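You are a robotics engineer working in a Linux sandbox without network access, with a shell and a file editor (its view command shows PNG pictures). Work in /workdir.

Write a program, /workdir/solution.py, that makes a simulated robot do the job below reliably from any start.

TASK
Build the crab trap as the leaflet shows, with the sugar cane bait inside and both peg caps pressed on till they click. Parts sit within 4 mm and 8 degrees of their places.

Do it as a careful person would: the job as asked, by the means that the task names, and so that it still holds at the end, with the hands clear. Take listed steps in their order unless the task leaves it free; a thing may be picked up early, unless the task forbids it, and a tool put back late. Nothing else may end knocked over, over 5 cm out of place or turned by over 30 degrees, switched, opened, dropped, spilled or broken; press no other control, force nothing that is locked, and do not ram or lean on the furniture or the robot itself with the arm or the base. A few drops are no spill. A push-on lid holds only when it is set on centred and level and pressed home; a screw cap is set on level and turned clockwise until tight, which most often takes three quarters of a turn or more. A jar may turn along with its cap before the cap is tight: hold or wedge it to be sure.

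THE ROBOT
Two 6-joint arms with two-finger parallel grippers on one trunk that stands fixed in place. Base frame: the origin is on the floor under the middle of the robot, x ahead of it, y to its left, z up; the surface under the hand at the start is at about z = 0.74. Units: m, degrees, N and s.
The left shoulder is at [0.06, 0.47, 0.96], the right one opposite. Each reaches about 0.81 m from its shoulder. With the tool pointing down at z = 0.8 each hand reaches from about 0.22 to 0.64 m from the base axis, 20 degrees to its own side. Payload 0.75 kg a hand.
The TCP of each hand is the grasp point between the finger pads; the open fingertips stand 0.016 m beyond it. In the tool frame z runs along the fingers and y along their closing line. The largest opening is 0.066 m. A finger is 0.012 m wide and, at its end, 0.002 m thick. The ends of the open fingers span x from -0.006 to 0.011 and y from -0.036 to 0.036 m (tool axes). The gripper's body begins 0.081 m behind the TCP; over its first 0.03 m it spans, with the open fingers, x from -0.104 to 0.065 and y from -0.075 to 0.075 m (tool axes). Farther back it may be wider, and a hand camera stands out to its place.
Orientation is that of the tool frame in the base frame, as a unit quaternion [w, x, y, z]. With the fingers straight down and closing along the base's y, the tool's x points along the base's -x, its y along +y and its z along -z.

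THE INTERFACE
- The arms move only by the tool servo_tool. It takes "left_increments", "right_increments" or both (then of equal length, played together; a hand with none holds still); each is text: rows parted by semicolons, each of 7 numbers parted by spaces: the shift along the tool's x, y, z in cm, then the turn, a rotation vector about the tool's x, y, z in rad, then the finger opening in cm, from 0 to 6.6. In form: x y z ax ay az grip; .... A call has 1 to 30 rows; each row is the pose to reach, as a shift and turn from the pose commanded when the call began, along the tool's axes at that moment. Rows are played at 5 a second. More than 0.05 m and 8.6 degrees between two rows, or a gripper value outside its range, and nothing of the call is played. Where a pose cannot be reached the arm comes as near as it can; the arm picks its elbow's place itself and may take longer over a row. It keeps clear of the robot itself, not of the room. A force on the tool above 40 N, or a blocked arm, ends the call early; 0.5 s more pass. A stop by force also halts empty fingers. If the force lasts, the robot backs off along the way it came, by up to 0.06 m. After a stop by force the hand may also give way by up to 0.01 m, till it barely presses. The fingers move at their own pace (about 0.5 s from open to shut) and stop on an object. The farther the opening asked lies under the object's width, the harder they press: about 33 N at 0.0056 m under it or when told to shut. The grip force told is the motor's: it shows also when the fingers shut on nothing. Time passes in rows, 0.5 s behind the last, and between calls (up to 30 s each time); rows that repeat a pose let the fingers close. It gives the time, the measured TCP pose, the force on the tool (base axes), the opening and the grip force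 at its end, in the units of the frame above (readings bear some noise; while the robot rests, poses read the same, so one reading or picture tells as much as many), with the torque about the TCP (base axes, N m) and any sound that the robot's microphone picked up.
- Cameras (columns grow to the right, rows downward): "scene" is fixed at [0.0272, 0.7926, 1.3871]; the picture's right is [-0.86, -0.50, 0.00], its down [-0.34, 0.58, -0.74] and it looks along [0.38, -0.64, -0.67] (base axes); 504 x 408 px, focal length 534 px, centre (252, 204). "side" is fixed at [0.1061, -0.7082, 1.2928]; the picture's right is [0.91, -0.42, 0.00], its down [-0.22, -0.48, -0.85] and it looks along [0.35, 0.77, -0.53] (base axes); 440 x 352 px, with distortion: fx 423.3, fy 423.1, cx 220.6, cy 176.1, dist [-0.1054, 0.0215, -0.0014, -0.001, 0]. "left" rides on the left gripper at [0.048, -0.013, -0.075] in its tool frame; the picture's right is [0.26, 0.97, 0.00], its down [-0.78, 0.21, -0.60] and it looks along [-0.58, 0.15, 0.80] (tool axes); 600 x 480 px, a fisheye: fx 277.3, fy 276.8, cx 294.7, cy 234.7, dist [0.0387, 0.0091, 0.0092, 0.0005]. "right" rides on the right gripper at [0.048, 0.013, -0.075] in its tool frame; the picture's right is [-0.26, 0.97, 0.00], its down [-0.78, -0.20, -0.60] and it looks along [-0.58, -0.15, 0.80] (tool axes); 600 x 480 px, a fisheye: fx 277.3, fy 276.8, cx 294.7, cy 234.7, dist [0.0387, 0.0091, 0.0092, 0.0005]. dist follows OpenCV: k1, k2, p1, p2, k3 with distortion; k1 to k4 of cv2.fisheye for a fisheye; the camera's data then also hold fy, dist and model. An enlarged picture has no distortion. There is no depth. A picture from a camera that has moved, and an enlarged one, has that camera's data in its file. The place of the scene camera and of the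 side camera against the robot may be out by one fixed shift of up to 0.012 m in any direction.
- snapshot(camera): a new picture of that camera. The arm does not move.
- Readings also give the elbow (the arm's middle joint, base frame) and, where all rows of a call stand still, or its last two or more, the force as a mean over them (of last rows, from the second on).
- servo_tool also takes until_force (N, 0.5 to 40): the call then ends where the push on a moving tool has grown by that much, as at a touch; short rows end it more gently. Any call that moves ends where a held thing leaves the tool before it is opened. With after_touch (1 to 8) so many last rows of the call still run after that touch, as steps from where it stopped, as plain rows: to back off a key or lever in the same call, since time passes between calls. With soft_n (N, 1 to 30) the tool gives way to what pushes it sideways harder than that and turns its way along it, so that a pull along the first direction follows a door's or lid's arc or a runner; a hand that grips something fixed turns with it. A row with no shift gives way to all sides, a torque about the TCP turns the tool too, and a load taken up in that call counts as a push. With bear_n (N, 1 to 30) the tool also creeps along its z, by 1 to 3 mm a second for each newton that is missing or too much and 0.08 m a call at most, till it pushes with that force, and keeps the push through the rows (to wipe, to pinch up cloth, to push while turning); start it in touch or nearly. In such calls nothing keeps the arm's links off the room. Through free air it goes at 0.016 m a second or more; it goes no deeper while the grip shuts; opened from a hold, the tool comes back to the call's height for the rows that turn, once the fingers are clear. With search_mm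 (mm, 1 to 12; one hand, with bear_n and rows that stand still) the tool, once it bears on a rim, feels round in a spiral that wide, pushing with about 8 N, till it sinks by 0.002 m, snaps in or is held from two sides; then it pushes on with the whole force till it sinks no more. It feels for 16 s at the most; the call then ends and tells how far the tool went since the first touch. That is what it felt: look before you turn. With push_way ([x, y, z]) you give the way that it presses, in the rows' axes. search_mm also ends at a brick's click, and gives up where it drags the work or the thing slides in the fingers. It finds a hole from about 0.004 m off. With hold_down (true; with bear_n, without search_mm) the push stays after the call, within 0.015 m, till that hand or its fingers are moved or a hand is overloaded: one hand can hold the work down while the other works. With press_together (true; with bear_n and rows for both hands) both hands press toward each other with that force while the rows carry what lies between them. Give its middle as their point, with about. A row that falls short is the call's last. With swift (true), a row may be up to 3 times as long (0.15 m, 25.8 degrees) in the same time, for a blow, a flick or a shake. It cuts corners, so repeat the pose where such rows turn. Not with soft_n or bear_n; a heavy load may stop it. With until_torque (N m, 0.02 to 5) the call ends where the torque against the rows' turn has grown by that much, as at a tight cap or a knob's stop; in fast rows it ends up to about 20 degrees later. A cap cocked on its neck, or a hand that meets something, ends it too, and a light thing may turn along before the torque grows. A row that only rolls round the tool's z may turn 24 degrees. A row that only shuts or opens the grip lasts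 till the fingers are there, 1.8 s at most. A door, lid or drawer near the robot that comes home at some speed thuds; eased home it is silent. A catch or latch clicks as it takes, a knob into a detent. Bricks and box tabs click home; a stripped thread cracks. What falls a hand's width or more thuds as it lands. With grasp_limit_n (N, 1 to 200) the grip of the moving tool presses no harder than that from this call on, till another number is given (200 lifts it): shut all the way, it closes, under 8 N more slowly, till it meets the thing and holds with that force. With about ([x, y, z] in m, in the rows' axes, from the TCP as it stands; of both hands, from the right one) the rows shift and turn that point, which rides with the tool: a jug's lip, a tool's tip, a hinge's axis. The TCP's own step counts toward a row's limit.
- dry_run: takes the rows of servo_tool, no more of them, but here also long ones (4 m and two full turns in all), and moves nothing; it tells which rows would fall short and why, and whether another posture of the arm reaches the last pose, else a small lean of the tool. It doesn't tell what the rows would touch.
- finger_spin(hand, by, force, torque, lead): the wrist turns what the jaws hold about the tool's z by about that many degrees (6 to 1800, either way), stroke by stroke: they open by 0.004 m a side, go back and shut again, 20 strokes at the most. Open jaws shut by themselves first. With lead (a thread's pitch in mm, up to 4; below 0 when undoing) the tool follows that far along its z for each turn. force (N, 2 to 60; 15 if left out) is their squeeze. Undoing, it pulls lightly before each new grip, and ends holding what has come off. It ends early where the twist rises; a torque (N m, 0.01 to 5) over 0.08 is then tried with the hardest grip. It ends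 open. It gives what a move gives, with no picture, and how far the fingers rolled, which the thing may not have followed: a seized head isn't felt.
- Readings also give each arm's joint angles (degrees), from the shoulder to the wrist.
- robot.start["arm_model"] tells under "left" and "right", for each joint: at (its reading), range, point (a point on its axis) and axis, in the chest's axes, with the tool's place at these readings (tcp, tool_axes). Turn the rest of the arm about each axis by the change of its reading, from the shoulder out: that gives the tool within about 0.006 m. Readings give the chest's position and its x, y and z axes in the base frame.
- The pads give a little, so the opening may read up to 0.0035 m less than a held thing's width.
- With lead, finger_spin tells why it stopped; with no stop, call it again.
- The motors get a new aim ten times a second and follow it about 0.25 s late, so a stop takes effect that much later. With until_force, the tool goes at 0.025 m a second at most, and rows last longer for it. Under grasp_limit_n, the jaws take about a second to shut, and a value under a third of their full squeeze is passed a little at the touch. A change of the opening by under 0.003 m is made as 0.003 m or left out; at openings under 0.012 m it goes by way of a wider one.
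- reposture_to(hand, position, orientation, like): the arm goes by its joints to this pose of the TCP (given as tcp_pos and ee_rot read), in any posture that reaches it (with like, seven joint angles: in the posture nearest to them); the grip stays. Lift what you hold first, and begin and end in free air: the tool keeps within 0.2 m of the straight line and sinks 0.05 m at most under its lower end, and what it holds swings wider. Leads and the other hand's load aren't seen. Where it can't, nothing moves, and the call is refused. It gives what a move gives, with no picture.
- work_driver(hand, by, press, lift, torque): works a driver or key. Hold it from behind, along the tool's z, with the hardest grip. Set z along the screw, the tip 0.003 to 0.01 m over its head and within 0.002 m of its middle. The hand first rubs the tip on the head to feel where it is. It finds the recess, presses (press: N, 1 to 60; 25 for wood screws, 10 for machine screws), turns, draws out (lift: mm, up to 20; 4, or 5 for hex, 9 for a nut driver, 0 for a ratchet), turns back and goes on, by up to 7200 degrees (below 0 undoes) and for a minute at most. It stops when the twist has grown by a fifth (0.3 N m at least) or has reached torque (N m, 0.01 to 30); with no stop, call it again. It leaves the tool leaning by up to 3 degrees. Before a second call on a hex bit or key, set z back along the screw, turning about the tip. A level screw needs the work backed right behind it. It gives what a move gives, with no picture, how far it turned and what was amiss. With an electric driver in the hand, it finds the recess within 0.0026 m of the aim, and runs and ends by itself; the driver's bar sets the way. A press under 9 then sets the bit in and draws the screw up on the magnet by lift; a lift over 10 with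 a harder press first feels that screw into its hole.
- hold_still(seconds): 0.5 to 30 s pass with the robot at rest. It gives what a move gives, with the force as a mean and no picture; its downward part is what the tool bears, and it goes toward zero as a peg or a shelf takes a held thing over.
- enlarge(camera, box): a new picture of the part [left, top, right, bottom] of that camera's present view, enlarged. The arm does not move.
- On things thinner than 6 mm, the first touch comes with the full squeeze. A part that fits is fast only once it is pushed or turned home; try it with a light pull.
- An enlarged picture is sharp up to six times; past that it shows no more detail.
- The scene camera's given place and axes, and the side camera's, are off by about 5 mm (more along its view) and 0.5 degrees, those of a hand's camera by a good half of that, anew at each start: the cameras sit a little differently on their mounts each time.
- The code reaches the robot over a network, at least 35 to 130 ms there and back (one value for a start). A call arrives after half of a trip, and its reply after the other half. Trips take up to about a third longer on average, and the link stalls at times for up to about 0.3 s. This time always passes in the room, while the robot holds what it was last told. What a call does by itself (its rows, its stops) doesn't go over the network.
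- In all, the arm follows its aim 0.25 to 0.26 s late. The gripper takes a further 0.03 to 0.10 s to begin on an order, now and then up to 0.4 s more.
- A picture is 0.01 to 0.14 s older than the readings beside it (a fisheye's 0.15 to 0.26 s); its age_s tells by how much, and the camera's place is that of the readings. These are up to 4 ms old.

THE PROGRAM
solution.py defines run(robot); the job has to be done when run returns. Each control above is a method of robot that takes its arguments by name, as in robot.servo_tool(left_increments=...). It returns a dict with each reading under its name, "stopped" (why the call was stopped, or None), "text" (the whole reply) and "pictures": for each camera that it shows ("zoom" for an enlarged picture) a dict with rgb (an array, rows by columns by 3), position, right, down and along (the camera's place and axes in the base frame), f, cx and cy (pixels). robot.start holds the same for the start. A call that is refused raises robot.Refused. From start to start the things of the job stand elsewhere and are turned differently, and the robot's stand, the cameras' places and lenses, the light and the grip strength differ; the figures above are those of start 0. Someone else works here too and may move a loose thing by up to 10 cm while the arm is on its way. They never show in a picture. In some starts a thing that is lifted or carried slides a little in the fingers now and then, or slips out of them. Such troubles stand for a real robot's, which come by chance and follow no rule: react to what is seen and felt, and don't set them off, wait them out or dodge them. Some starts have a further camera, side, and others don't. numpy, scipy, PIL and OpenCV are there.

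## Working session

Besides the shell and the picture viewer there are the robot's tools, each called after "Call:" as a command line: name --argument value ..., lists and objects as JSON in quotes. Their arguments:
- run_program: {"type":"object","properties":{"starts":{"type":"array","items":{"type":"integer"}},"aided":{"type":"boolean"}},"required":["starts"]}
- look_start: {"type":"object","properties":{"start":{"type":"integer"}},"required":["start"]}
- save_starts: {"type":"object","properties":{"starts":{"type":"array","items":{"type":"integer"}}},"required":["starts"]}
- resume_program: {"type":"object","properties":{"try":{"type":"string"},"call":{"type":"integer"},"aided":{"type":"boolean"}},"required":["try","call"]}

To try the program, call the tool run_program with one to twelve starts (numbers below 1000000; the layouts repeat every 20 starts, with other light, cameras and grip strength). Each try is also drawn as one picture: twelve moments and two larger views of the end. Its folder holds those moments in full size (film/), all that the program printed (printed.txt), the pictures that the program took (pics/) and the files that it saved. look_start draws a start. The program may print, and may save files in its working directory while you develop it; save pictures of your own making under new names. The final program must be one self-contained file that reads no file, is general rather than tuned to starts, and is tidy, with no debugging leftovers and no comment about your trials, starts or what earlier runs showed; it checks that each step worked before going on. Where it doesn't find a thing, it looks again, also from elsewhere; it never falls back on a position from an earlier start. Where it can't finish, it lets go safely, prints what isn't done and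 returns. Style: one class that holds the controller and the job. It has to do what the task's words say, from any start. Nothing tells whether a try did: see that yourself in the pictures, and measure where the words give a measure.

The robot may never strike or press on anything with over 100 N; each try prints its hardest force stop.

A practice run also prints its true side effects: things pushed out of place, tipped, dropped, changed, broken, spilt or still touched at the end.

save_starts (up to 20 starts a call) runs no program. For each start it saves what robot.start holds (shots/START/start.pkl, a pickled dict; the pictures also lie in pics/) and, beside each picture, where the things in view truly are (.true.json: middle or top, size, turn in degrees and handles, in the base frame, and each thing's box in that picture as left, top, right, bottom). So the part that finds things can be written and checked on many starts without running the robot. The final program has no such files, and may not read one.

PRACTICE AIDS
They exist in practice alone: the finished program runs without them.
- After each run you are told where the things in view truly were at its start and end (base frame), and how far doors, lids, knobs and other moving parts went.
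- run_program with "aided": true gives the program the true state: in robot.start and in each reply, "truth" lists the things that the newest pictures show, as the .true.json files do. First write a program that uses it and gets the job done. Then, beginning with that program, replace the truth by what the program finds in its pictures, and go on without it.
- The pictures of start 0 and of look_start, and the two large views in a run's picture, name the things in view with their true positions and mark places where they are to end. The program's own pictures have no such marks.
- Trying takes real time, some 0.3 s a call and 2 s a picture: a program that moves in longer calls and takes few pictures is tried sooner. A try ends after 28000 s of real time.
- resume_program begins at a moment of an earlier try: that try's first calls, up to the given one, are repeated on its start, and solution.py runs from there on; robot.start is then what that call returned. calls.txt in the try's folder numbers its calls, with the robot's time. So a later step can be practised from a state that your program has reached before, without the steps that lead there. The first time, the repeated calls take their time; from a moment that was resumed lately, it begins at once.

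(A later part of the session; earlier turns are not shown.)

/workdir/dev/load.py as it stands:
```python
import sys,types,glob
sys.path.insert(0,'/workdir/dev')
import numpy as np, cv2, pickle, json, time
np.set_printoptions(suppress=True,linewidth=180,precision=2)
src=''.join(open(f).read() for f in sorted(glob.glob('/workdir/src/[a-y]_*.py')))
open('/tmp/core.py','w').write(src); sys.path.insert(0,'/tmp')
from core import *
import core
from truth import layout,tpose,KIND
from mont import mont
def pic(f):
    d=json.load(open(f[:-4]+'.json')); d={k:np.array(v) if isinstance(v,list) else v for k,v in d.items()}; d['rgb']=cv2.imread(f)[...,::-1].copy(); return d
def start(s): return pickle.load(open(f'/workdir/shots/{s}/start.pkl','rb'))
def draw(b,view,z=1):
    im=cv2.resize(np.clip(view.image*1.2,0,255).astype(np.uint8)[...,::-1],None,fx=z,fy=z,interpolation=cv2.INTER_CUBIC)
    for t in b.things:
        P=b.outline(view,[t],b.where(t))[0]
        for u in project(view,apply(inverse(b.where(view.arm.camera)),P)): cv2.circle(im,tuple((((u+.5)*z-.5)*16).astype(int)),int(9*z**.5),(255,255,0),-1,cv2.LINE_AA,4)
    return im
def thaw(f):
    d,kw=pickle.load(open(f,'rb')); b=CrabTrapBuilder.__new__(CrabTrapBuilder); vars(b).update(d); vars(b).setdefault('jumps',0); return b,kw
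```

```bash
cd /workdir; ls; wc -l src/* solution.py; head -30 solution.py
```

```text
__pycache__
dev
pics
runs
shots
solution.py
src
start0
   345 src/a_head.py
   257 src/b_geom.py
   409 src/c_vision.py
   344 src/d_find.py
   209 src/e_motion.py
   205 src/f_plan.py
   196 src/g_frame.py
   435 src/h_hand.py
     3 src/y_run.py
  2513 solution.py
  4916 total
"""Builds the crab trap with two arms, guided by the hand cameras.

Lengths are in mm and angles in degrees unless said otherwise. Poses are 4x4
matrices. Every thing has a measured shape whose edges are fitted to the
pictures; one Kalman filter holds the things' poses together with the errors of
the arms' joints and camera mounts.
"""
import contextlib
import itertools
from types import SimpleNamespace

import cv2
import numpy as np
from scipy.sparse import csr_matrix
from scipy.sparse.csgraph import dijkstra
from scipy.spatial.transform import Rotation

HANDS = ("left", "right")
TABLE = 740.0
DOWN = np.diag([-1.0, 1.0, -1.0, 1.0])


def shift(x=0.0, y=0.0, z=0.0):
    """Pure translation."""
    pose = np.eye(4)
    pose[:3, 3] = x, y, z
    return pose


def turn(axis, angle):
```

Call:
run_program --starts '[170,156,157,158,159,160,162,163,164,165,167,172]' --aided true

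```text
start 170: the program crashed; ended at 0 s after 0 calls; force stops 0; side effects: none; picture: runs/038_start170/film.png
truly, at the start (base frame, m): trap frame middle [0.365, -0.082, 0.806], turned -6.0 degrees; sugar cane bait middle [0.459, 0.046, 0.76], turned 165.0 degrees; side board middle [0.338, -0.335, 0.785], turned -90.0 degrees; side board middle [0.4, -0.335, 0.785], turned -90.0 degrees; wire grille middle [0.462, -0.277, 0.785], turned 0.0 degrees; trap roof middle [0.441, 0.196, 0.753], turned -90.0 degrees; drop door middle [0.462, -0.393, 0.818], turned 0.0 degrees; lever rest middle [0.25, 0.085, 0.771], turned 4.0 degrees; trap lever middle [0.337, 0.221, 0.764], turned -90.0 degrees; trigger stick middle [0.28, 0.177, 0.807], turned -90.0 degrees; peg cap middle [0.345, 0.023, 0.75], turned -111.0 degrees; peg cap middle [0.213, 0.298, 0.75], turned -28.0 degrees; hummingbird feeder leaflet middle [0.621, -0.267, 0.873], turned 90.0 degrees; crab trap leaflet middle [0.619, 0.157, 0.873], turned -90.0 degrees; mainsail middle [0.517, -0.727, 0.851], turned 90.0 degrees; foresail middle [0.644, -0.705, 0.837], turned 90.0 degrees
truly, at the end (base frame, m): trap frame middle [0.365, -0.082, 0.806], turned -6.0 degrees; sugar cane bait middle [0.459, 0.046, 0.76], turned 165.0 degrees; side board middle [0.338, -0.335, 0.785], turned -90.0 degrees; side board middle [0.4, -0.335, 0.785], turned -90.0 degrees; wire grille middle [0.462, -0.277, 0.785], turned 0.0 degrees; trap roof middle [0.441, 0.196, 0.753], turned -90.0 degrees; drop door middle [0.462, -0.393, 0.818], turned 0.0 degrees; lever rest middle [0.25, 0.085, 0.771], turned 4.0 degrees; trap lever middle [0.337, 0.221, 0.764], turned -90.0 degrees; trigger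 stick middle [0.28, 0.177, 0.807], turned -90.0 degrees; peg cap middle [0.345, 0.023, 0.75], turned -111.0 degrees; peg cap middle [0.213, 0.298, 0.75], turned -28.0 degrees; hummingbird feeder leaflet middle [0.621, -0.267, 0.873], turned 90.0 degrees; crab trap leaflet middle [0.619, 0.157, 0.873], turned -90.0 degrees; mainsail middle [0.517, -0.727, 0.851], turned 90.0 degrees; foresail middle [0.644, -0.705, 0.837], turned 90.0 degrees
Traceback (most recent call last):
  File "solution.py", line 2507, in run
    pickle.dump({k:v for k,v in robot.start.items() if k!='pictures'},open('start.pkl','wb')); b=Dev(Spy(robot)); t0=time.process_time()
                                                                                                 ~~~^^^^^^^^^^^^
  File "solution.py", line 632, in __init__
    self.begin()
    ~~~~~~~~~~^^
  File "solution.py", line 643, in begin
    self.calibrate_mount(self.view(arm, start["pictures"][arm.hand]))
    ~~~~~~~~~~~~~~~~~~~~^^^^^^^^^^^^^^^^^^^^^^^^^^^^^^^^^^^^^^^^^^^^^
  File "solution.py", line 1001, in calibrate_mount
    fit = self.fit(bare, [fingers], tool, link @ self.covariance @ link.T)
  File "solution.py", line 897, in fit
    pose = self.search(view, group, start, prior) if guess is None else guess
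           ~~~~~~~~~~~^^^^^^^^^^^^^^^^^^^^^^^^^^^
  File "solution.py", line 866, in search
    values, vectors = np.linalg.eigh(prior)
                      ~~~~~~~~~~~~~~^^^^^^^
numpy.linalg.LinAlgError: Eigenvalues did not converge

start 156: the program ran to its end; ended at 802 s after 574 calls; force stops 0; side effects: none; picture: runs/038_start156/film.png
truly, at the start (base frame, m): trap frame middle [0.474, -0.082, 0.806], turned 9.0 degrees; sugar cane bait middle [0.358, 0.031, 0.76], turned 81.0 degrees; side board middle [0.438, -0.285, 0.785], turned -90.0 degrees; side board middle [0.5, -0.285, 0.785], turned -90.0 degrees; wire grille middle [0.562, -0.227, 0.785], turned 0.0 degrees; trap roof middle [0.54, 0.273, 0.753], turned -90.0 degrees; drop door middle [0.562, -0.343, 0.818], turned 0.0 degrees; lever rest middle [0.305, 0.358, 0.771], turned 27.0 degrees; trap lever middle [0.428, 0.115, 0.746], turned -9.0 degrees; trigger stick middle [0.38, 0.227, 0.807], turned -90.0 degrees; peg cap middle [0.343, 0.287, 0.75], turned -21.0 degrees; peg cap middle [0.517, 0.059, 0.75], turned 73.0 degrees; crab trap leaflet middle [0.719, 0.207, 0.873], turned -90.0 degrees; hummingbird feeder leaflet middle [0.721, -0.217, 0.873], turned 90.0 degrees
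truly, at the end (base frame, m): trap frame middle [0.408, -0.046, 0.806], turned -15.0 degrees; sugar cane bait middle [0.349, -0.03, 0.776], turned -71.0 degrees; side board middle [0.396, -0.092, 0.793], turned -15.0 degrees; side board middle [0.42, -0.001, 0.793], turned -15.0 degrees; wire grille middle [0.3, -0.017, 0.793], turned -14.0 degrees; trap roof middle [0.396, -0.043, 0.844], turned -15.0 degrees; drop door middle [0.517, -0.075, 0.826], turned -15.0 degrees; lever rest middle [0.409, -0.047, 0.868], turned -14.0 degrees; trap lever middle [0.439, -0.054, 0.888], turned -14.0 degrees; trigger stick middle [0.349, -0.032, 0.856], turned -169.0 degrees; peg cap middle [0.312, 0.028, 0.851], turned -75.0 degrees; peg cap middle [0.288, -0.063, 0.851], turned 84.0 degrees; brass thumb nut middle [0.397, 0.5, 0.757], turned -90.0 degrees; brass thumb nut middle [0.45, 0.5, 0.757], turned -90.0 degrees; cover batten middle [0.472, 0.572, 0.763], turned 0.0 degrees; brass thumb nut middle [0.503, 0.5, 0.757], turned -90.0 degrees

start 157: the program ran to its end; ended at 814 s after 646 calls; force stops 0; side effects: none; picture: runs/038_start157/film.png
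truly, at the start (base frame, m): trap frame middle [0.436, 0.081, 0.806], turned -93.0 degrees; sugar cane bait middle [0.287, 0.014, 0.76], turned 52.0 degrees; side board middle [0.388, -0.185, 0.785], turned -90.0 degrees; side board middle [0.45, -0.185, 0.785], turned -90.0 degrees; wire grille middle [0.512, -0.127, 0.785], turned 0.0 degrees; trap roof middle [0.49, 0.373, 0.753], turned -90.0 degrees; drop door middle [0.512, -0.243, 0.818], turned 0.0 degrees; lever rest middle [0.364, 0.267, 0.779], turned -88.0 degrees; trap lever middle [0.368, 0.533, 0.746], turned -10.0 degrees; trigger stick middle [0.33, 0.327, 0.807], turned -90.0 degrees; peg cap middle [0.36, 0.397, 0.758], turned -40.0 degrees; peg cap middle [0.335, 0.191, 0.75], turned -14.0 degrees; crab trap leaflet middle [0.669, 0.307, 0.873], turned -90.0 degrees; hummingbird feeder leaflet middle [0.671, -0.117, 0.873], turned 90.0 degrees
truly, at the end (base frame, m): trap frame middle [0.285, -0.062, 0.806], turned -92.0 degrees; sugar cane bait middle [0.288, 0.0, 0.776], turned 86.0 degrees; side board middle [0.239, -0.06, 0.793], turned -92.0 degrees; side board middle [0.333, -0.063, 0.793], turned 88.0 degrees; wire grille middle [0.289, 0.05, 0.793], turned -92.0 degrees; trap roof middle [0.286, -0.048, 0.844], turned -92.0 degrees; drop door middle [0.282, -0.174, 0.826], turned -92.0 degrees; lever rest middle [0.286, -0.062, 0.868], turned 88.0 degrees; trap lever middle [0.285, -0.092, 0.888], turned -91.0 degrees; trigger stick middle [0.287, 0.002, 0.855], turned -175.0 degrees; peg cap middle [0.336, 0.049, 0.851], turned -115.0 degrees; peg cap middle [0.242, 0.052, 0.851], turned -38.0 degrees; brass thumb nut middle [0.347, 0.6, 0.757], turned -90.0 degrees; mainsail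 middle [0.566, -0.577, 0.851], turned 90.0 degrees; brass thumb nut middle [0.4, 0.6, 0.757], turned -90.0 degrees; brass thumb nut middle [0.453, 0.6, 0.757], turned -90.0 degrees

start 158: the program ran to its end; ended at 1056 s after 680 calls; force stops 0; side effects: none; picture: runs/038_start158/film.png
truly, at the start (base frame, m): trap frame middle [0.533, 0.093, 0.806], turned -97.0 degrees; sugar cane bait middle [0.401, 0.045, 0.76], turned 41.0 degrees; side board middle [0.438, -0.185, 0.785], turned -90.0 degrees; side board middle [0.5, -0.185, 0.785], turned -90.0 degrees; wire grille middle [0.562, -0.127, 0.785], turned 0.0 degrees; trap roof middle [0.54, 0.373, 0.753], turned -90.0 degrees; drop door middle [0.562, -0.243, 0.818], turned 0.0 degrees; lever rest middle [0.369, 0.42, 0.779], turned 168.0 degrees; trap lever middle [0.436, 0.369, 0.764], turned -90.0 degrees; trigger stick middle [0.38, 0.327, 0.807], turned -90.0 degrees; peg cap middle [0.421, 0.149, 0.75], turned 31.0 degrees; peg cap middle [0.324, 0.499, 0.75], turned -148.0 degrees; hummingbird feeder leaflet middle [0.721, -0.117, 0.873], turned 90.0 degrees
truly, at the end (base frame, m): trap frame middle [0.335, -0.073, 0.806], turned -87.0 degrees; sugar cane bait middle [0.333, -0.011, 0.776], turned -49.0 degrees; side board middle [0.288, -0.075, 0.793], turned -87.0 degrees; side board middle [0.382, -0.07, 0.793], turned 93.0 degrees; wire grille middle [0.329, 0.039, 0.793], turned -87.0 degrees; trap roof middle [0.335, -0.059, 0.844], turned -87.0 degrees; drop door middle [0.341, -0.185, 0.826], turned -87.0 degrees; lever rest middle [0.336, -0.072, 0.868], turned 93.0 degrees; trap lever middle [0.337, -0.103, 0.888], turned -87.0 degrees; trigger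 stick middle [0.332, -0.01, 0.855], turned -176.0 degrees; peg cap middle [0.282, 0.036, 0.851], turned 12.0 degrees; peg cap middle [0.376, 0.041, 0.851], turned 158.0 degrees; brass thumb nut middle [0.397, 0.6, 0.757], turned -90.0 degrees; brass thumb nut middle [0.45, 0.6, 0.757], turned -90.0 degrees; mainsail middle [0.616, -0.577, 0.851], turned 90.0 degrees; brass thumb nut middle [0.503, 0.6, 0.757], turned -90.0 degrees

start 159: the program ran to its end; ended at 998 s after 662 calls; force stops 0; side effects: none; picture: runs/038_start159/film.png
truly, at the start (base frame, m): trap frame middle [0.418, 0.103, 0.806], turned 85.0 degrees; sugar cane bait middle [0.244, 0.126, 0.76], turned -4.0 degrees; side board middle [0.338, -0.185, 0.785], turned -90.0 degrees; side board middle [0.4, -0.185, 0.785], turned -90.0 degrees; wire grille middle [0.462, -0.127, 0.785], turned 0.0 degrees; trap roof middle [0.44, 0.365, 0.753], turned -91.0 degrees; drop door middle [0.462, -0.243, 0.818], turned 0.0 degrees; lever rest middle [0.306, 0.116, 0.771], turned -104.0 degrees; trap lever middle [0.336, 0.369, 0.764], turned -95.0 degrees; trigger stick middle [0.28, 0.327, 0.807], turned -90.0 degrees; peg cap middle [0.214, 0.23, 0.75], turned -21.0 degrees; peg cap middle [0.313, 0.533, 0.75], turned 65.0 degrees; crab trap leaflet middle [0.619, 0.307, 0.873], turned -90.0 degrees; hummingbird feeder leaflet middle [0.621, -0.117, 0.873], turned 90.0 degrees
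truly, at the end (base frame, m): trap frame middle [0.337, 0.019, 0.806], turned -11.0 degrees; sugar cane bait middle [0.276, 0.032, 0.776], turned -140.0 degrees; side board middle [0.327, -0.027, 0.793], turned 169.0 degrees; side board middle [0.345, 0.065, 0.793], turned -11.0 degrees; wire grille middle [0.226, 0.04, 0.793], turned -11.0 degrees; trap roof middle [0.324, 0.022, 0.844], turned -11.0 degrees; drop door middle [0.446, -0.003, 0.826], turned -11.0 degrees; lever rest middle [0.337, 0.019, 0.868], turned -11.0 degrees; trap lever middle [0.366, 0.013, 0.888], turned -11.0 degrees; trigger stick middle [0.277, 0.029, 0.856], turned -108.0 degrees; peg cap middle [0.236, 0.087, 0.851], turned 77.0 degrees; peg cap middle [0.218, -0.005, 0.851], turned -80.0 degrees; mainsail middle [0.517, -0.577, 0.851], turned 90.0 degrees; brass thumb nut middle [0.297, 0.6, 0.757], turned -90.0 degrees; brass thumb nut middle [0.35, 0.6, 0.757], turned -90.0 degrees; brass thumb nut middle [0.403, 0.6, 0.757], turned -90.0 degrees

start 160: the program ran to its end; ended at 655 s after 473 calls; force stops 0; side effects: none; picture: runs/038_start160/film.png
truly, at the start (base frame, m): trap frame middle [0.402, -0.008, 0.806], turned 19.0 degrees; sugar cane bait middle [0.347, 0.141, 0.76], turned -105.0 degrees; side board middle [0.388, -0.235, 0.785], turned -90.0 degrees; side board middle [0.45, -0.235, 0.785], turned -90.0 degrees; wire grille middle [0.512, -0.177, 0.785], turned 0.0 degrees; trap roof middle [0.49, 0.323, 0.753], turned -90.0 degrees; drop door middle [0.512, -0.293, 0.818], turned 0.0 degrees; lever rest middle [0.258, 0.49, 0.771], turned 63.0 degrees; trap lever middle [0.386, 0.319, 0.764], turned -90.0 degrees; trigger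 stick middle [0.33, 0.277, 0.807], turned -90.0 degrees; peg cap middle [0.489, 0.124, 0.75], turned 21.0 degrees; peg cap middle [0.307, 0.467, 0.75], turned -88.0 degrees; hummingbird feeder leaflet middle [0.671, -0.167, 0.873], turned 90.0 degrees; crab trap leaflet middle [0.669, 0.257, 0.873], turned -90.0 degrees; mainsail middle [0.567, -0.627, 0.851], turned 90.0 degrees
truly, at the end (base frame, m): trap frame middle [0.36, -0.016, 0.806], turned 1.0 degrees; sugar cane bait middle [0.298, -0.018, 0.776], turned -66.0 degrees; side board middle [0.361, -0.063, 0.793], turned -179.0 degrees; side board middle [0.36, 0.031, 0.793], turned 1.0 degrees; wire grille middle [0.248, -0.018, 0.793], turned 1.0 degrees; trap roof middle [0.346, -0.017, 0.844], turned 1.0 degrees; drop door middle [0.473, -0.014, 0.826], turned 1.0 degrees; lever rest middle [0.36, -0.016, 0.868], turned 1.0 degrees; trap lever middle [0.391, -0.016, 0.888], turned 1.0 degrees; trigger stick middle [0.298, -0.018, 0.855], turned -91.0 degrees; peg cap middle [0.247, 0.029, 0.851], turned -7.0 degrees; peg cap middle [0.249, -0.065, 0.851], turned -144.0 degrees; brass thumb nut middle [0.347, 0.55, 0.757], turned -90.0 degrees; brass thumb nut middle [0.4, 0.55, 0.757], turned -90.0 degrees; mainsail middle [0.567, -0.627, 0.851], turned 90.0 degrees; brass thumb nut middle [0.453, 0.55, 0.757], turned -90.0 degrees

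start 162: the program ran to its end; ended at 797 s after 572 calls; force stops 0; side effects: none; picture: runs/038_start162/film.png
truly, at the start (base frame, m): trap frame middle [0.561, 0.034, 0.806], turned -94.0 degrees; sugar cane bait middle [0.427, 0.066, 0.76], turned 60.0 degrees; side board middle [0.488, -0.235, 0.785], turned -90.0 degrees; side board middle [0.55, -0.235, 0.785], turned -90.0 degrees; wire grille middle [0.612, -0.177, 0.785], turned 0.0 degrees; trap roof middle [0.592, 0.345, 0.753], turned -90.0 degrees; drop door middle [0.612, -0.293, 0.818], turned 0.0 degrees; lever rest middle [0.436, 0.416, 0.779], turned 83.0 degrees; trap lever middle [0.491, 0.287, 0.764], turned -94.0 degrees; trigger stick middle [0.43, 0.277, 0.807], turned -90.0 degrees; peg cap middle [0.375, 0.315, 0.75], turned -13.0 degrees; peg cap middle [0.393, 0.132, 0.75], turned 166.0 degrees
truly, at the end (base frame, m): trap frame middle [0.384, -0.12, 0.806], turned -93.0 degrees; sugar cane bait middle [0.387, -0.058, 0.776], turned 139.0 degrees; side board middle [0.338, -0.117, 0.793], turned -93.0 degrees; side board middle [0.432, -0.122, 0.793], turned 87.0 degrees; wire grille middle [0.389, -0.008, 0.793], turned -93.0 degrees; trap roof middle [0.384, -0.106, 0.844], turned -93.0 degrees; drop door middle [0.379, -0.232, 0.826], turned -93.0 degrees; lever rest middle [0.384, -0.119, 0.868], turned 87.0 degrees; trap lever middle [0.383, -0.151, 0.888], turned -92.0 degrees; trigger stick middle [0.388, -0.06, 0.856], turned -168.0 degrees; peg cap middle [0.437, -0.01, 0.851], turned -26.0 degrees; peg cap middle [0.343, -0.006, 0.851], turned 141.0 degrees; brass thumb nut middle [0.447, 0.55, 0.757], turned -90.0 degrees; brass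 thumb nut middle [0.5, 0.55, 0.757], turned -90.0 degrees; cover batten middle [0.522, 0.622, 0.763], turned 0.0 degrees; brass thumb nut middle [0.553, 0.55, 0.757], turned -90.0 degrees

start 163: the program ran to its end; ended at 821 s after 557 calls; force stops 0; side effects: none; picture: runs/038_start163/film.png
truly, at the start (base frame, m): trap frame middle [0.377, 0.099, 0.806], turned -81.0 degrees; sugar cane bait middle [0.275, 0.531, 0.76], turned 87.0 degrees; side board middle [0.338, -0.185, 0.785], turned -90.0 degrees; side board middle [0.4, -0.185, 0.785], turned -90.0 degrees; wire grille middle [0.462, -0.127, 0.785], turned 0.0 degrees; trap roof middle [0.44, 0.373, 0.753], turned -90.0 degrees; drop door middle [0.462, -0.243, 0.818], turned 0.0 degrees; lever rest middle [0.309, 0.278, 0.779], turned 69.0 degrees; trap lever middle [0.22, 0.514, 0.746], turned 87.0 degrees; trigger stick middle [0.28, 0.327, 0.807], turned -90.0 degrees; peg cap middle [0.422, 0.54, 0.75], turned -176.0 degrees; peg cap middle [0.233, 0.173, 0.75], turned 64.0 degrees; crab trap leaflet middle [0.619, 0.307, 0.873], turned -90.0 degrees; hummingbird feeder leaflet middle [0.621, -0.117, 0.873], turned 90.0 degrees
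truly, at the end (base frame, m): trap frame middle [0.328, 0.006, 0.806], turned -6.0 degrees; sugar cane bait middle [0.266, 0.013, 0.776], turned -3.0 degrees; side board middle [0.323, -0.041, 0.793], turned 174.0 degrees; side board middle [0.332, 0.053, 0.793], turned -6.0 degrees; wire grille middle [0.216, 0.018, 0.793], turned -6.0 degrees; trap roof middle [0.315, 0.007, 0.844], turned -6.0 degrees; drop door middle [0.439, -0.006, 0.826], turned -6.0 degrees; lever rest middle [0.328, 0.006, 0.868], turned 174.0 degrees; trap lever middle [0.359, 0.002, 0.888], turned -6.0 degrees; trigger stick middle [0.266, 0.012, 0.856], turned -92.0 degrees; peg cap middle [0.211, -0.029, 0.851], turned 30.0 degrees; peg cap middle [0.221, 0.065, 0.851], turned 141.0 degrees; mainsail middle [0.517, -0.577, 0.851], turned 90.0 degrees; brass thumb nut middle [0.297, 0.6, 0.757], turned -90.0 degrees; brass thumb nut middle [0.35, 0.6, 0.757], turned -90.0 degrees; brass thumb nut middle [0.403, 0.6, 0.757], turned -90.0 degrees

start 164: the program ran to its end; ended at 727 s after 499 calls; force stops 0; side effects: none; picture: runs/038_start164/film.png
truly, at the start (base frame, m): trap frame middle [0.432, 0.103, 0.806], turned -83.0 degrees; sugar cane bait middle [0.318, 0.135, 0.76], turned 58.0 degrees; side board middle [0.338, -0.185, 0.785], turned -90.0 degrees; side board middle [0.4, -0.185, 0.785], turned -90.0 degrees; wire grille middle [0.462, -0.127, 0.785], turned 0.0 degrees; trap roof middle [0.44, 0.373, 0.753], turned -90.0 degrees; drop door middle [0.462, -0.243, 0.818], turned 0.0 degrees; lever rest middle [0.211, 0.404, 0.771], turned -47.0 degrees; trap lever middle [0.336, 0.369, 0.764], turned -90.0 degrees; trigger stick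 middle [0.28, 0.327, 0.807], turned -90.0 degrees; peg cap middle [0.243, 0.282, 0.75], turned 7.0 degrees; peg cap middle [0.228, 0.188, 0.75], turned 57.0 degrees; hummingbird feeder leaflet middle [0.621, -0.117, 0.873], turned 90.0 degrees; crab trap leaflet middle [0.619, 0.307, 0.873], turned -90.0 degrees
truly, at the end (base frame, m): trap frame middle [0.32, 0.022, 0.806], turned 6.0 degrees; sugar cane bait middle [0.259, 0.016, 0.776], turned 157.0 degrees; side board middle [0.325, -0.024, 0.793], turned -174.0 degrees; side board middle [0.315, 0.069, 0.793], turned 6.0 degrees; wire grille middle [0.209, 0.011, 0.793], turned 6.0 degrees; trap roof middle [0.307, 0.02, 0.844], turned 6.0 degrees; drop door middle [0.432, 0.033, 0.826], turned 6.0 degrees; lever rest middle [0.32, 0.022, 0.868], turned 6.0 degrees; trap lever middle [0.351, 0.025, 0.888], turned 6.0 degrees; trigger stick middle [0.261, 0.015, 0.855], turned -82.0 degrees; peg cap middle [0.204, 0.057, 0.851], turned 176.0 degrees; peg cap middle [0.213, -0.036, 0.851], turned 176.0 degrees; mainsail middle [0.517, -0.577, 0.851], turned 90.0 degrees; brass thumb nut middle [0.297, 0.6, 0.757], turned -90.0 degrees; brass thumb nut middle [0.35, 0.6, 0.757], turned -90.0 degrees; brass thumb nut middle [0.403, 0.6, 0.757], turned -90.0 degrees

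start 165: the program ran to its end; ended at 786 s after 575 calls; force stops 0; side effects: none; picture: runs/038_start165/film.png
truly, at the start (base frame, m): trap frame middle [0.411, -0.012, 0.806], turned -28.0 degrees; sugar cane bait middle [0.26, 0.289, 0.76], turned -106.0 degrees; side board middle [0.388, -0.285, 0.785], turned -90.0 degrees; side board middle [0.45, -0.285, 0.785], turned -90.0 degrees; wire grille middle [0.512, -0.227, 0.785], turned 0.0 degrees; trap roof middle [0.49, 0.273, 0.753], turned -90.0 degrees; drop door middle [0.512, -0.343, 0.818], turned 0.0 degrees; lever rest middle [0.254, 0.379, 0.771], turned 10.0 degrees; trap lever middle [0.386, 0.269, 0.764], turned -90.0 degrees; trigger stick middle [0.33, 0.227, 0.807], turned -90.0 degrees; peg cap middle [0.319, 0.436, 0.75], turned 27.0 degrees; peg cap middle [0.512, 0.126, 0.75], turned 89.0 degrees; hummingbird feeder leaflet middle [0.671, -0.217, 0.873], turned 90.0 degrees; mainsail middle [0.566, -0.677, 0.851], turned 90.0 degrees
truly, at the end (base frame, m): trap frame middle [0.323, -0.016, 0.806], turned -68.0 degrees; sugar cane bait middle [0.299, 0.041, 0.776], turned 174.0 degrees; side board middle [0.279, -0.035, 0.793], turned -68.0 degrees; side board middle [0.366, 0.001, 0.793], turned 112.0 degrees; wire grille middle [0.281, 0.088, 0.793], turned 112.0 degrees; trap roof middle [0.317, -0.005, 0.844], turned -68.0 degrees; drop door middle [0.366, -0.12, 0.826], turned -68.0 degrees; lever rest middle [0.323, -0.017, 0.868], turned -67.0 degrees; trap lever middle [0.335, -0.046, 0.888], turned -68.0 degrees; trigger stick middle [0.3, 0.04, 0.856], turned -153.0 degrees; peg cap middle [0.237, 0.07, 0.851], turned -88.0 degrees;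 peg cap middle [0.324, 0.105, 0.851], turned 60.0 degrees; brass thumb nut middle [0.347, 0.5, 0.757], turned -90.0 degrees; brass thumb nut middle [0.4, 0.5, 0.757], turned -90.0 degrees; cover batten middle [0.422, 0.572, 0.763], turned 0.0 degrees; brass thumb nut middle [0.453, 0.5, 0.757], turned -90.0 degrees

start 167: the program ran to its end; ended at 790 s after 594 calls; force stops 0; side effects: none; picture: runs/038_start167/film.png
truly, at the start (base frame, m): trap frame middle [0.423, -0.009, 0.806], turned -80.0 degrees; sugar cane bait middle [0.3, 0.006, 0.76], turned -57.0 degrees; side board middle [0.388, -0.285, 0.785], turned -90.0 degrees; side board middle [0.45, -0.285, 0.785], turned -90.0 degrees; wire grille middle [0.512, -0.227, 0.785], turned 0.0 degrees; trap roof middle [0.492, 0.315, 0.753], turned -91.0 degrees; drop door middle [0.512, -0.343, 0.818], turned 0.0 degrees; lever rest middle [0.271, 0.123, 0.771], turned -154.0 degrees; trap lever middle [0.386, 0.269, 0.764], turned -90.0 degrees; trigger stick middle [0.33, 0.227, 0.807], turned -90.0 degrees; peg cap middle [0.27, 0.229, 0.75], turned 74.0 degrees; peg cap middle [0.278, 0.271, 0.75], turned 163.0 degrees; hummingbird feeder leaflet middle [0.671, -0.217, 0.873], turned 90.0 degrees
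truly, at the end (base frame, m): trap frame middle [0.339, -0.019, 0.806], turned -63.0 degrees; sugar cane bait middle [0.311, 0.036, 0.776], turned -25.0 degrees; side board middle [0.297, -0.04, 0.793], turned -63.0 degrees; side board middle [0.38, 0.003, 0.793], turned 117.0 degrees; wire grille middle [0.287, 0.081, 0.793], turned 117.0 degrees; trap roof middle [0.333, -0.006, 0.844], turned -62.0 degrees; drop door middle [0.391, -0.118, 0.826], turned -63.0 degrees; lever rest middle [0.339, -0.019, 0.868], turned 118.0 degrees; trap lever middle [0.353, -0.046, 0.888], turned -63.0 degrees; trigger stick middle [0.311, 0.036, 0.856], turned -144.0 degrees; peg cap middle [0.329, 0.102, 0.851], turned 163.0 degrees; peg cap middle [0.245, 0.059, 0.851], turned 97.0 degrees; brass thumb nut middle [0.347, 0.5, 0.757], turned -90.0 degrees; brass thumb nut middle [0.4, 0.5, 0.757], turned -90.0 degrees; cover batten middle [0.422, 0.572, 0.763], turned 0.0 degrees; brass thumb nut middle [0.453, 0.5, 0.757], turned -90.0 degrees

start 172: the program ran to its end; ended at 776 s after 545 calls; force stops 0; side effects: none; picture: runs/038_start172/film.png
truly, at the start (base frame, m): trap frame middle [0.334, 0.083, 0.806], turned 0.0 degrees; sugar cane bait middle [0.323, -0.034, 0.76], turned -26.0 degrees; side board middle [0.338, -0.235, 0.785], turned -90.0 degrees; side board middle [0.4, -0.235, 0.785], turned -90.0 degrees; wire grille middle [0.462, -0.177, 0.785], turned 0.0 degrees; trap roof middle [0.44, 0.323, 0.753], turned -90.0 degrees; drop door middle [0.462, -0.293, 0.818], turned 0.0 degrees; lever rest middle [0.313, 0.409, 0.779], turned 151.0 degrees; trap lever middle [0.312, 0.479, 0.746], turned -180.0 degrees;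 trigger stick middle [0.28, 0.277, 0.807], turned -90.0 degrees; peg cap middle [0.227, 0.183, 0.75], turned -165.0 degrees; peg cap middle [0.317, 0.319, 0.758], turned -124.0 degrees; hummingbird feeder leaflet middle [0.621, -0.167, 0.873], turned 90.0 degrees; crab trap leaflet middle [0.619, 0.257, 0.873], turned -90.0 degrees
truly, at the end (base frame, m): trap frame middle [0.316, 0.017, 0.806], turned -10.0 degrees; sugar cane bait middle [0.256, 0.027, 0.776], turned 13.0 degrees; side board middle [0.309, -0.029, 0.793], turned -10.0 degrees; side board middle [0.324, 0.064, 0.793], turned -10.0 degrees; wire grille middle [0.206, 0.036, 0.793], turned -10.0 degrees; trap roof middle [0.303, 0.019, 0.844], turned -10.0 degrees; drop door middle [0.427, -0.001, 0.826], turned -10.0 degrees; lever rest middle [0.317, 0.018, 0.868], turned 170.0 degrees; trap lever middle [0.348, 0.012, 0.888], turned -10.0 degrees; trigger stick middle [0.257, 0.027, 0.856], turned -91.0 degrees; peg cap middle [0.214, 0.083, 0.851], turned -50.0 degrees; peg cap middle [0.198, -0.01, 0.851], turned -124.0 degrees; brass thumb nut middle [0.297, 0.55, 0.757], turned -90.0 degrees; brass thumb nut middle [0.35, 0.55, 0.757], turned -90.0 degrees; mainsail middle [0.516, -0.627, 0.851], turned 90.0 degrees; brass thumb nut middle [0.403, 0.55, 0.757], turned -90.0 degrees
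```

```bash
cd /workdir; python3 dev/errs.py 038 2>&1 | tail -20; sed -n 600,680p solution.py; sed -n 850,1030p solution.py
```

```text
038_start158 
038_start159 stick[ 1.2 -1.6  1.5]/2
038_start160 
038_start162 stick[1.9 0.9 1.5]/1
038_start163 
038_start164 stick[ 2.6 -0.8  0.5]/0
038_start165 
038_start167 
038_start172 stick[ 2.2 -0.4  1.5]/1
bait 11 mean [0.2 0.2 0.5 0. ] sd [0.5 0.7 0.  0. ] max 1.4
board1 11 mean [-0.   0.3  0.5  0. ] sd [0.6 0.6 0.  0. ] max 1.4
board0 11 mean [-0.3 -0.1  0.5  0. ] sd [0.5 0.6 0.  0. ] max 1.3
grille 11 mean [ 0.2 -0.2  0.5  0. ] sd [0.4 0.5 0.  0. ] max 1.2
roof 11 mean [-0.  -0.2 -0.2  0. ] sd [0.6 0.7 0.  0. ] max 1.7
door 11 mean [-0.2  0.4  1.   0. ] sd [0.5 0.8 0.  0. ] max 1.8
rest 11 mean [ 0.1  0.2 -0.7  0. ] sd [0.7 0.6 0.  0. ] max 1.6
lever 11 mean [-0.   0.1 -0.5  0. ] sd [0.9 0.5 0.  0. ] max 1.6
stick 11 mean [ 0.7 -0.5  1.1  1.4] sd [1.4 0.7 0.5 1.3] max 2.8
cap0 11 mean [ 0.3 -0.3  0.2  0. ] sd [0.4 0.4 0.  0. ] max 1.2
cap1 11 mean [0.4 0.1 0.2 0. ] sd [0.4 0.5 0.  0. ] max 1.2
    return np.where(view.clear[..., None], np.clip(margins + 0.5, 0, 1), 0.3)


class Trouble(Exception):
    """Something did not go as it should; lost is a thing that has to be sought for that."""

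    def __init__(self, message, lost=None):
        super().__init__(message)
        self.lost = lost


class Node(SimpleNamespace):
    """A pose in the tree of what is known; it equals only itself."""

    __eq__, __ne__, __hash__ = object.__eq__, object.__ne__, object.__hash__


class CrabTrapBuilder:
    """Sees the parts, moves the arms and builds the trap."""

    # Uncertainties, as three shifts and three turns.
    JOINT_DOUBT = (0.6, 0.8, 0.8, 1.8, 1.8, 3.0)
    SAG_DOUBT = (0.7, 0.7, 0.7, 0.15, 0.15, 0.15)
    MOUNT_DOUBT = (3.0, 3.0, 3.5, 0.3, 0.3, 0.3)
    SHAPE_DOUBT = (0.12, 0.12, 0.12, 0.06, 0.06, 0.06)
    TRAP_DOUBT = (0.8, 0.8, 0.8, 0.3, 0.3, 0.4)

    def __init__(self, robot):
        self.robot, self.reply = robot, robot.start
        self.random = np.random.default_rng(0)
        self.shapes = {kind: build_shape(**shape) for kind, shape in SHAPES.items()}
        self.heard, self.slid, self.hints, self.inspected = "", False, {}, []
        self.begin()

    # ---- What is known: a tree of poses with one covariance ----

    def begin(self):
        """Knows nothing but the latest readings and how the cameras sit on the hands."""
        start, latest = self.robot.start, self.reply
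        self.covariance, self.nodes, self.things, self.jumps = np.zeros((0, 0)), [], [], 0
        self.arms = [self.new_arm(hand) for hand in HANDS]
        self.read(start)
        for arm in self.arms:
            self.calibrate_mount(self.view(arm, start["pictures"][arm.hand]))
        self.read(latest)

    def new_node(self, parent, pose, **fields):
        first = len(self.covariance)
        self.covariance = np.pad(self.covariance, (0, 6))
        node = Node(slot=slice(first, first + 6), parent=parent, pose=pose, **fields)
        self.nodes.append(node)
        return node

    def new_arm(self, hand):
        start = self.robot.start
        read, picture = self.read_pose(start, hand), start["pictures"][hand]
        camera = shift(*picture["position"] * 1000)
        camera[:3, :3] = Rotation.from_matrix(
            np.c_[picture["right"], picture["down"], picture["along"]]).as_matrix()
        arm = self.new_node(None, read, hand=hand, offsets=np.zeros(6), command=read,
                            anchored=False, q=joint_angles(hand, read), opening=66.0, held=None,
                            span=0.0, slide=np.zeros(6), cast=np.ones(3, np.float32), setbacks=[])
        arm.tool = self.new_node(arm, shift(), shape=self.shapes["hand"])
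        arm.camera = self.new_node(arm.tool, inverse(read) @ camera)
        self.covariance[arm.slot, arm.slot] = np.diag(np.radians(self.JOINT_DOUBT) ** 2)
        self.doubt(arm.tool, self.SAG_DOUBT)
        self.doubt(arm.camera, self.MOUNT_DOUBT)
        return arm

    def new_thing(self, kind, pose):
        thing = self.new_node(None, pose, kind=kind, shape=self.shapes[kind], fitted=False,
                              relays=0, misses=0)
        self.things.append(thing)
        return thing

    def other(self, arm):
        return self.arms[arm is self.arms[0]]

    def all(self, kind):
        return [thing for thing in self.things if thing.kind == kind]

        local = apply(back, points)
        pixels = project(view, local)
        slopes = np.stack([project(view, local + 0.01 * axis) - pixels
                           for axis in back[:3, :3].T], axis=1) / 0.01
        normals = unit(np.einsum("nij,ni->nj", slopes, directions))[:, ::-1] * (-1, 1)
        push = np.einsum("nij,nj->ni", slopes, normals)
        return pixels, normals, np.c_[push, np.cross(points - origin, push)]

    def search(self, view, group, pose, prior):
        """The pose within the prior whose edges and colour best match the picture."""
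        points, directions, _ = self.outline(view, group, pose)
        if len(points) < 10:
            return pose
        some = self.random.permutation(len(points))[:110]
        points, origin = points[some], pose[:3, 3]
        _, normals, slopes = self.linearise(view, points, directions[some], origin)
        values, vectors = np.linalg.eigh(prior)
        root = vectors * np.sqrt(np.maximum(values, 0))
        motion = (slopes @ root).T @ (slopes @ root) / len(points)
        reach = np.sqrt(np.trace(motion))
        if reach < 1.3:
            return pose
        bins = bins_of(normals)
        inner, coats = (values[:40] for values in self.painted_points(view, group, pose))
        points = np.vstack([points, inner])
        back = inverse(self.where(view.arm.camera))
        blurs = [blur for blur in (5.0, 2.5) if reach > 1.6 * blur] + [1.2, 1.2]
        samples = 1.3 * self.random.standard_normal((int(min(2000, 200 * reach)), 6))
        for blur in blurs:
            twists = samples @ root.T
            turns = back[:3, :3] @ Rotation.from_rotvec(twists[:, 3:]).as_matrix()
            local = ((points - origin) @ np.swapaxes(turns, 1, 2)
                     + apply(back, origin + twists[:, :3])[:, None])
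            pixels = project(view, local.astype(np.float32))
            score = pixel_values(edge_map(view, blur), pixels[:, :len(bins)], bins).mean(1)
            score = score * np.sqrt(blur)
            if len(inner):
                score += 0.25 * pixel_values(view.paints, pixels[:, len(bins):], coats).mean(1)
            best = samples[np.argsort(0.002 * (samples ** 2).sum(1) - score)[:25]]
            jitter = np.linalg.cholesky(inverse(2 * np.eye(6) + 3 * motion / blur ** 2))
            samples = np.vstack([best, np.repeat(best, 20, 0)
                                 + self.random.standard_normal((500, 6)) @ jitter.T])
        return twisted(pose, root @ best[0])

    def fit(self, view, group, start, prior, guess=None):
        """Fits a group's edges to the picture; None where too little of it is in sight."""
        prior = prior + self.spread(self.TRAP_DOUBT if len(group) > 1 else self.SHAPE_DOUBT)
        pose = self.search(view, group, start, prior) if guess is None else guess
        for widths in ((2.0, 1.4), (1.0, 0.8, 0.8)):
            points, directions, outer = self.outline(view, group, pose)
            if outer.sum() < 10:
                return None
            points, directions = apply(inverse(pose), points), directions @ pose[:3, :3]
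            for width in widths:
                pixels, normals, slopes = self.linearise(
                    view, apply(pose, points), directions @ pose[:3, :3].T, pose[:3, 3])
                offsets, support = edge_offsets(view, pixels, normals, width)
                weighted = slopes.T * support * 0.5 / width ** 2
                information = weighted @ slopes
                blend = inverse(np.eye(6) + information @ prior)
                pull = blend @ weighted @ (offsets + slopes @ difference(pose, start))
                pose = twisted(start, prior @ pull)
        inner, coats = self.painted_points(view, group, pose)
        colours = pixel_values(view.paints, self.pixels(view, inner), coats)
        return SimpleNamespace(
            pose=pose, pull=pull, weight=blend @ information, surprise=pull @ prior @ pull,
            count=outer.sum(), edges=support[outer].mean(), shown=len(inner),
            colour=colours.mean() if len(inner) > 3 else 1.0)

    def link(self, view, thing):
        """How the thing's pose against the camera depends on the unknowns."""
        origin = self.where(thing)[:3, 3]
        return self.sensitivity(thing, origin) - self.sensitivity(view.arm.camera, origin)

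    def slack(self, thing):
        """Covariance of a shift that a thing may have made unnoticed."""
        if thing.fitted:
            return self.spread((1, 1, 1.5, 1, 2.5, 1))
        if thing.parent:
            return self.spread((5, 0.1, 8, 0.3, 7, 0.3), thing.pose[:3, 3] - PAD)
        if self.racked(thing):
            along = thing.pose[:3, 0]
            return np.kron(np.diag([6, np.radians(2)]) ** 2, np.outer(along, along))
        return self.spread((6, 6, 0, 0, 0, 4))

    def racked(self, thing):
        """Whether a thing is a plate that stands in the rack."""
        return (thing.kind in PLATES and not thing.parent
                and (abs(inverse(self.stand(thing).pose) @ thing.pose)[:2, 3] < (130, 85)).all())

    def keep_in_slot(self, plate):
        """Takes in that both ends of a plate stand in the nearest slot of the rack."""
        rack, ends = self.all("rack")[0], apply(plate.pose, [(-50, 0, 0), (50, 0, 0)])
        link = rack.pose[:3, 1] @ np.array(
            [self.sensitivity(plate, end) - self.sensitivity(rack, end) for end in ends])[:, :3]
        across = apply(inverse(rack.pose), ends)[:, 1]
        miss = min((slot - across for slot in RACK_SLOTS), key=length)
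        weight = inverse(link @ self.covariance @ link.T + 0.6 ** 2 * np.eye(2))
        self.learn(link, SimpleNamespace(pull=weight @ miss, weight=weight))

    def track(self, view, group, thorough=False):
        """Refines a group's pose by a picture: True, False where it isn't there, None if unseen.

        A thorough look also tries farther off, unless a fuller view has just borne the pose out.
        """
        thing = group[0]
        link, pose = self.link(view, thing), self.where(thing)
        prior = link @ self.covariance @ link.T
        fit = self.fit(view, group, pose, prior)
        self.note("fit", view, group, fit)
        if fit is None:
            return None
        proven = self.convincing(fit) and fit.count < self.proofs.get(thing, 0)
        if thorough and not proven and (fit.edges < 0.68 or fit.surprise > 15):
            own = link[:, thing.slot]
            wider = self.fit(view, group, pose, prior + own @ self.slack(thing) @ own.T)
            self.note("wider", view, group, wider)
            if wider and self.outdoes(thing, wider, fit):
                self.covariance[thing.slot, thing.slot] += self.slack(thing)
                fit = wider
        if self.convincing(fit):
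            self.learn(link, fit)
            if thing is not self.other(view.arm).held:
                self.proofs[thing] = max(fit.count, self.proofs.get(thing, 0))
            return True
        return False if fit.count > 20 or fit.shown > 0.7 * len(thing.shape.inner) else None

    def outdoes(self, thing, wider, fit):
        """Whether a fit farther off is clearly the better, and not by hiding faint edges."""
        sunk = thing.fitted and wider.pose[2, 3] < (thing.parent.pose @ thing.seat)[2, 3] - 3
        if sunk or not self.convincing(wider) or wider.edges < 0.55:
            return False
        return not self.convincing(fit) or (
            wider.edges > fit.edges + 0.02 + 0.9 / np.sqrt(fit.count)
            and wider.count > 0.7 * fit.count)

    @staticmethod
    def convincing(fit):
        return fit.edges > 0.5 and fit.colour > 0.1 and fit.surprise < 40

    def calibrate_mount(self, view):
        """Finds the camera's place on the hand and its colour cast by the grey fingers."""
        arm = view.arm
        first, last = FINGER_EDGES[:, :3], FINGER_EDGES[:, 3:]
        points = np.linspace(first, last, 16)[1:-1].reshape(-1, 3) + (0, arm.width / 2, 0)
        edges = np.c_[points, np.tile(unit(last - first), (14, 1))]
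        edges = np.vstack([edges, edges * (1, -1, 1, 1, -1, 1)])
        fingers = SimpleNamespace(kind="fingers", edges=edges)
        bare = SimpleNamespace(**{**vars(view), "edges": {}, "clear": np.ones_like(view.clear)})
        tool = self.where(arm.tool)
        link = self.sensitivity(arm.tool, tool[:3, 3]) - self.sensitivity(arm.camera, tool[:3, 3])
        fit = self.fit(bare, [fingers], tool, link @ self.covariance @ link.T)
        self.note("fit", view, [fingers], fit)
        if self.convincing(fit):
            self.learn(link, fit)
        grey = view.image[5:400, 90:-90][~self.clear_pixels(view, view.clear.shape)[5:400, 90:-90]]
        grey = grey[grey.sum(1) < np.percentile(grey.sum(1), 60)] + 1
        arm.cast = np.clip(np.median(grey / grey[:, 1:2], axis=0), 0.7, 1.4) ** 0.6

    def note(self, *what):
        pass


    # ---- Finding ----

    def heights(self, things):
        """A map of the bench in the tray's axes: how high a part would stand at each place.

        Where there is no standing, off the bench or on another part, it is very high.
        """
        tray, corner = self.all("tray")[0].pose, BENCH[::2]
        heights = np.zeros((np.diff(BENCH)[::-2] / MAP_CELL).astype(int), np.float32)
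        blocks = [(tray, box, 999) for box in NEIGHBOURS] + [(shift(), PLATFORM.boxes[0], 999)]
        blocks += [(self.where(thing), box, box[5] if thing.kind in STANDS else 999)
                   for thing in things for box in thing.shape.bounds]
        for pose, box, height in sorted(blocks, key=lambda block: block[2]):
            cells = (apply(inverse(tray) @ pose, corners(box))[:, :2] - corner) / MAP_CELL
            cv2.fillConvexPoly(heights, cv2.convexHull(np.round(cells).astype(np.int32)), height)
        heights[[0, -1]] = heights[:, [0, -1]] = 999
        return heights
```

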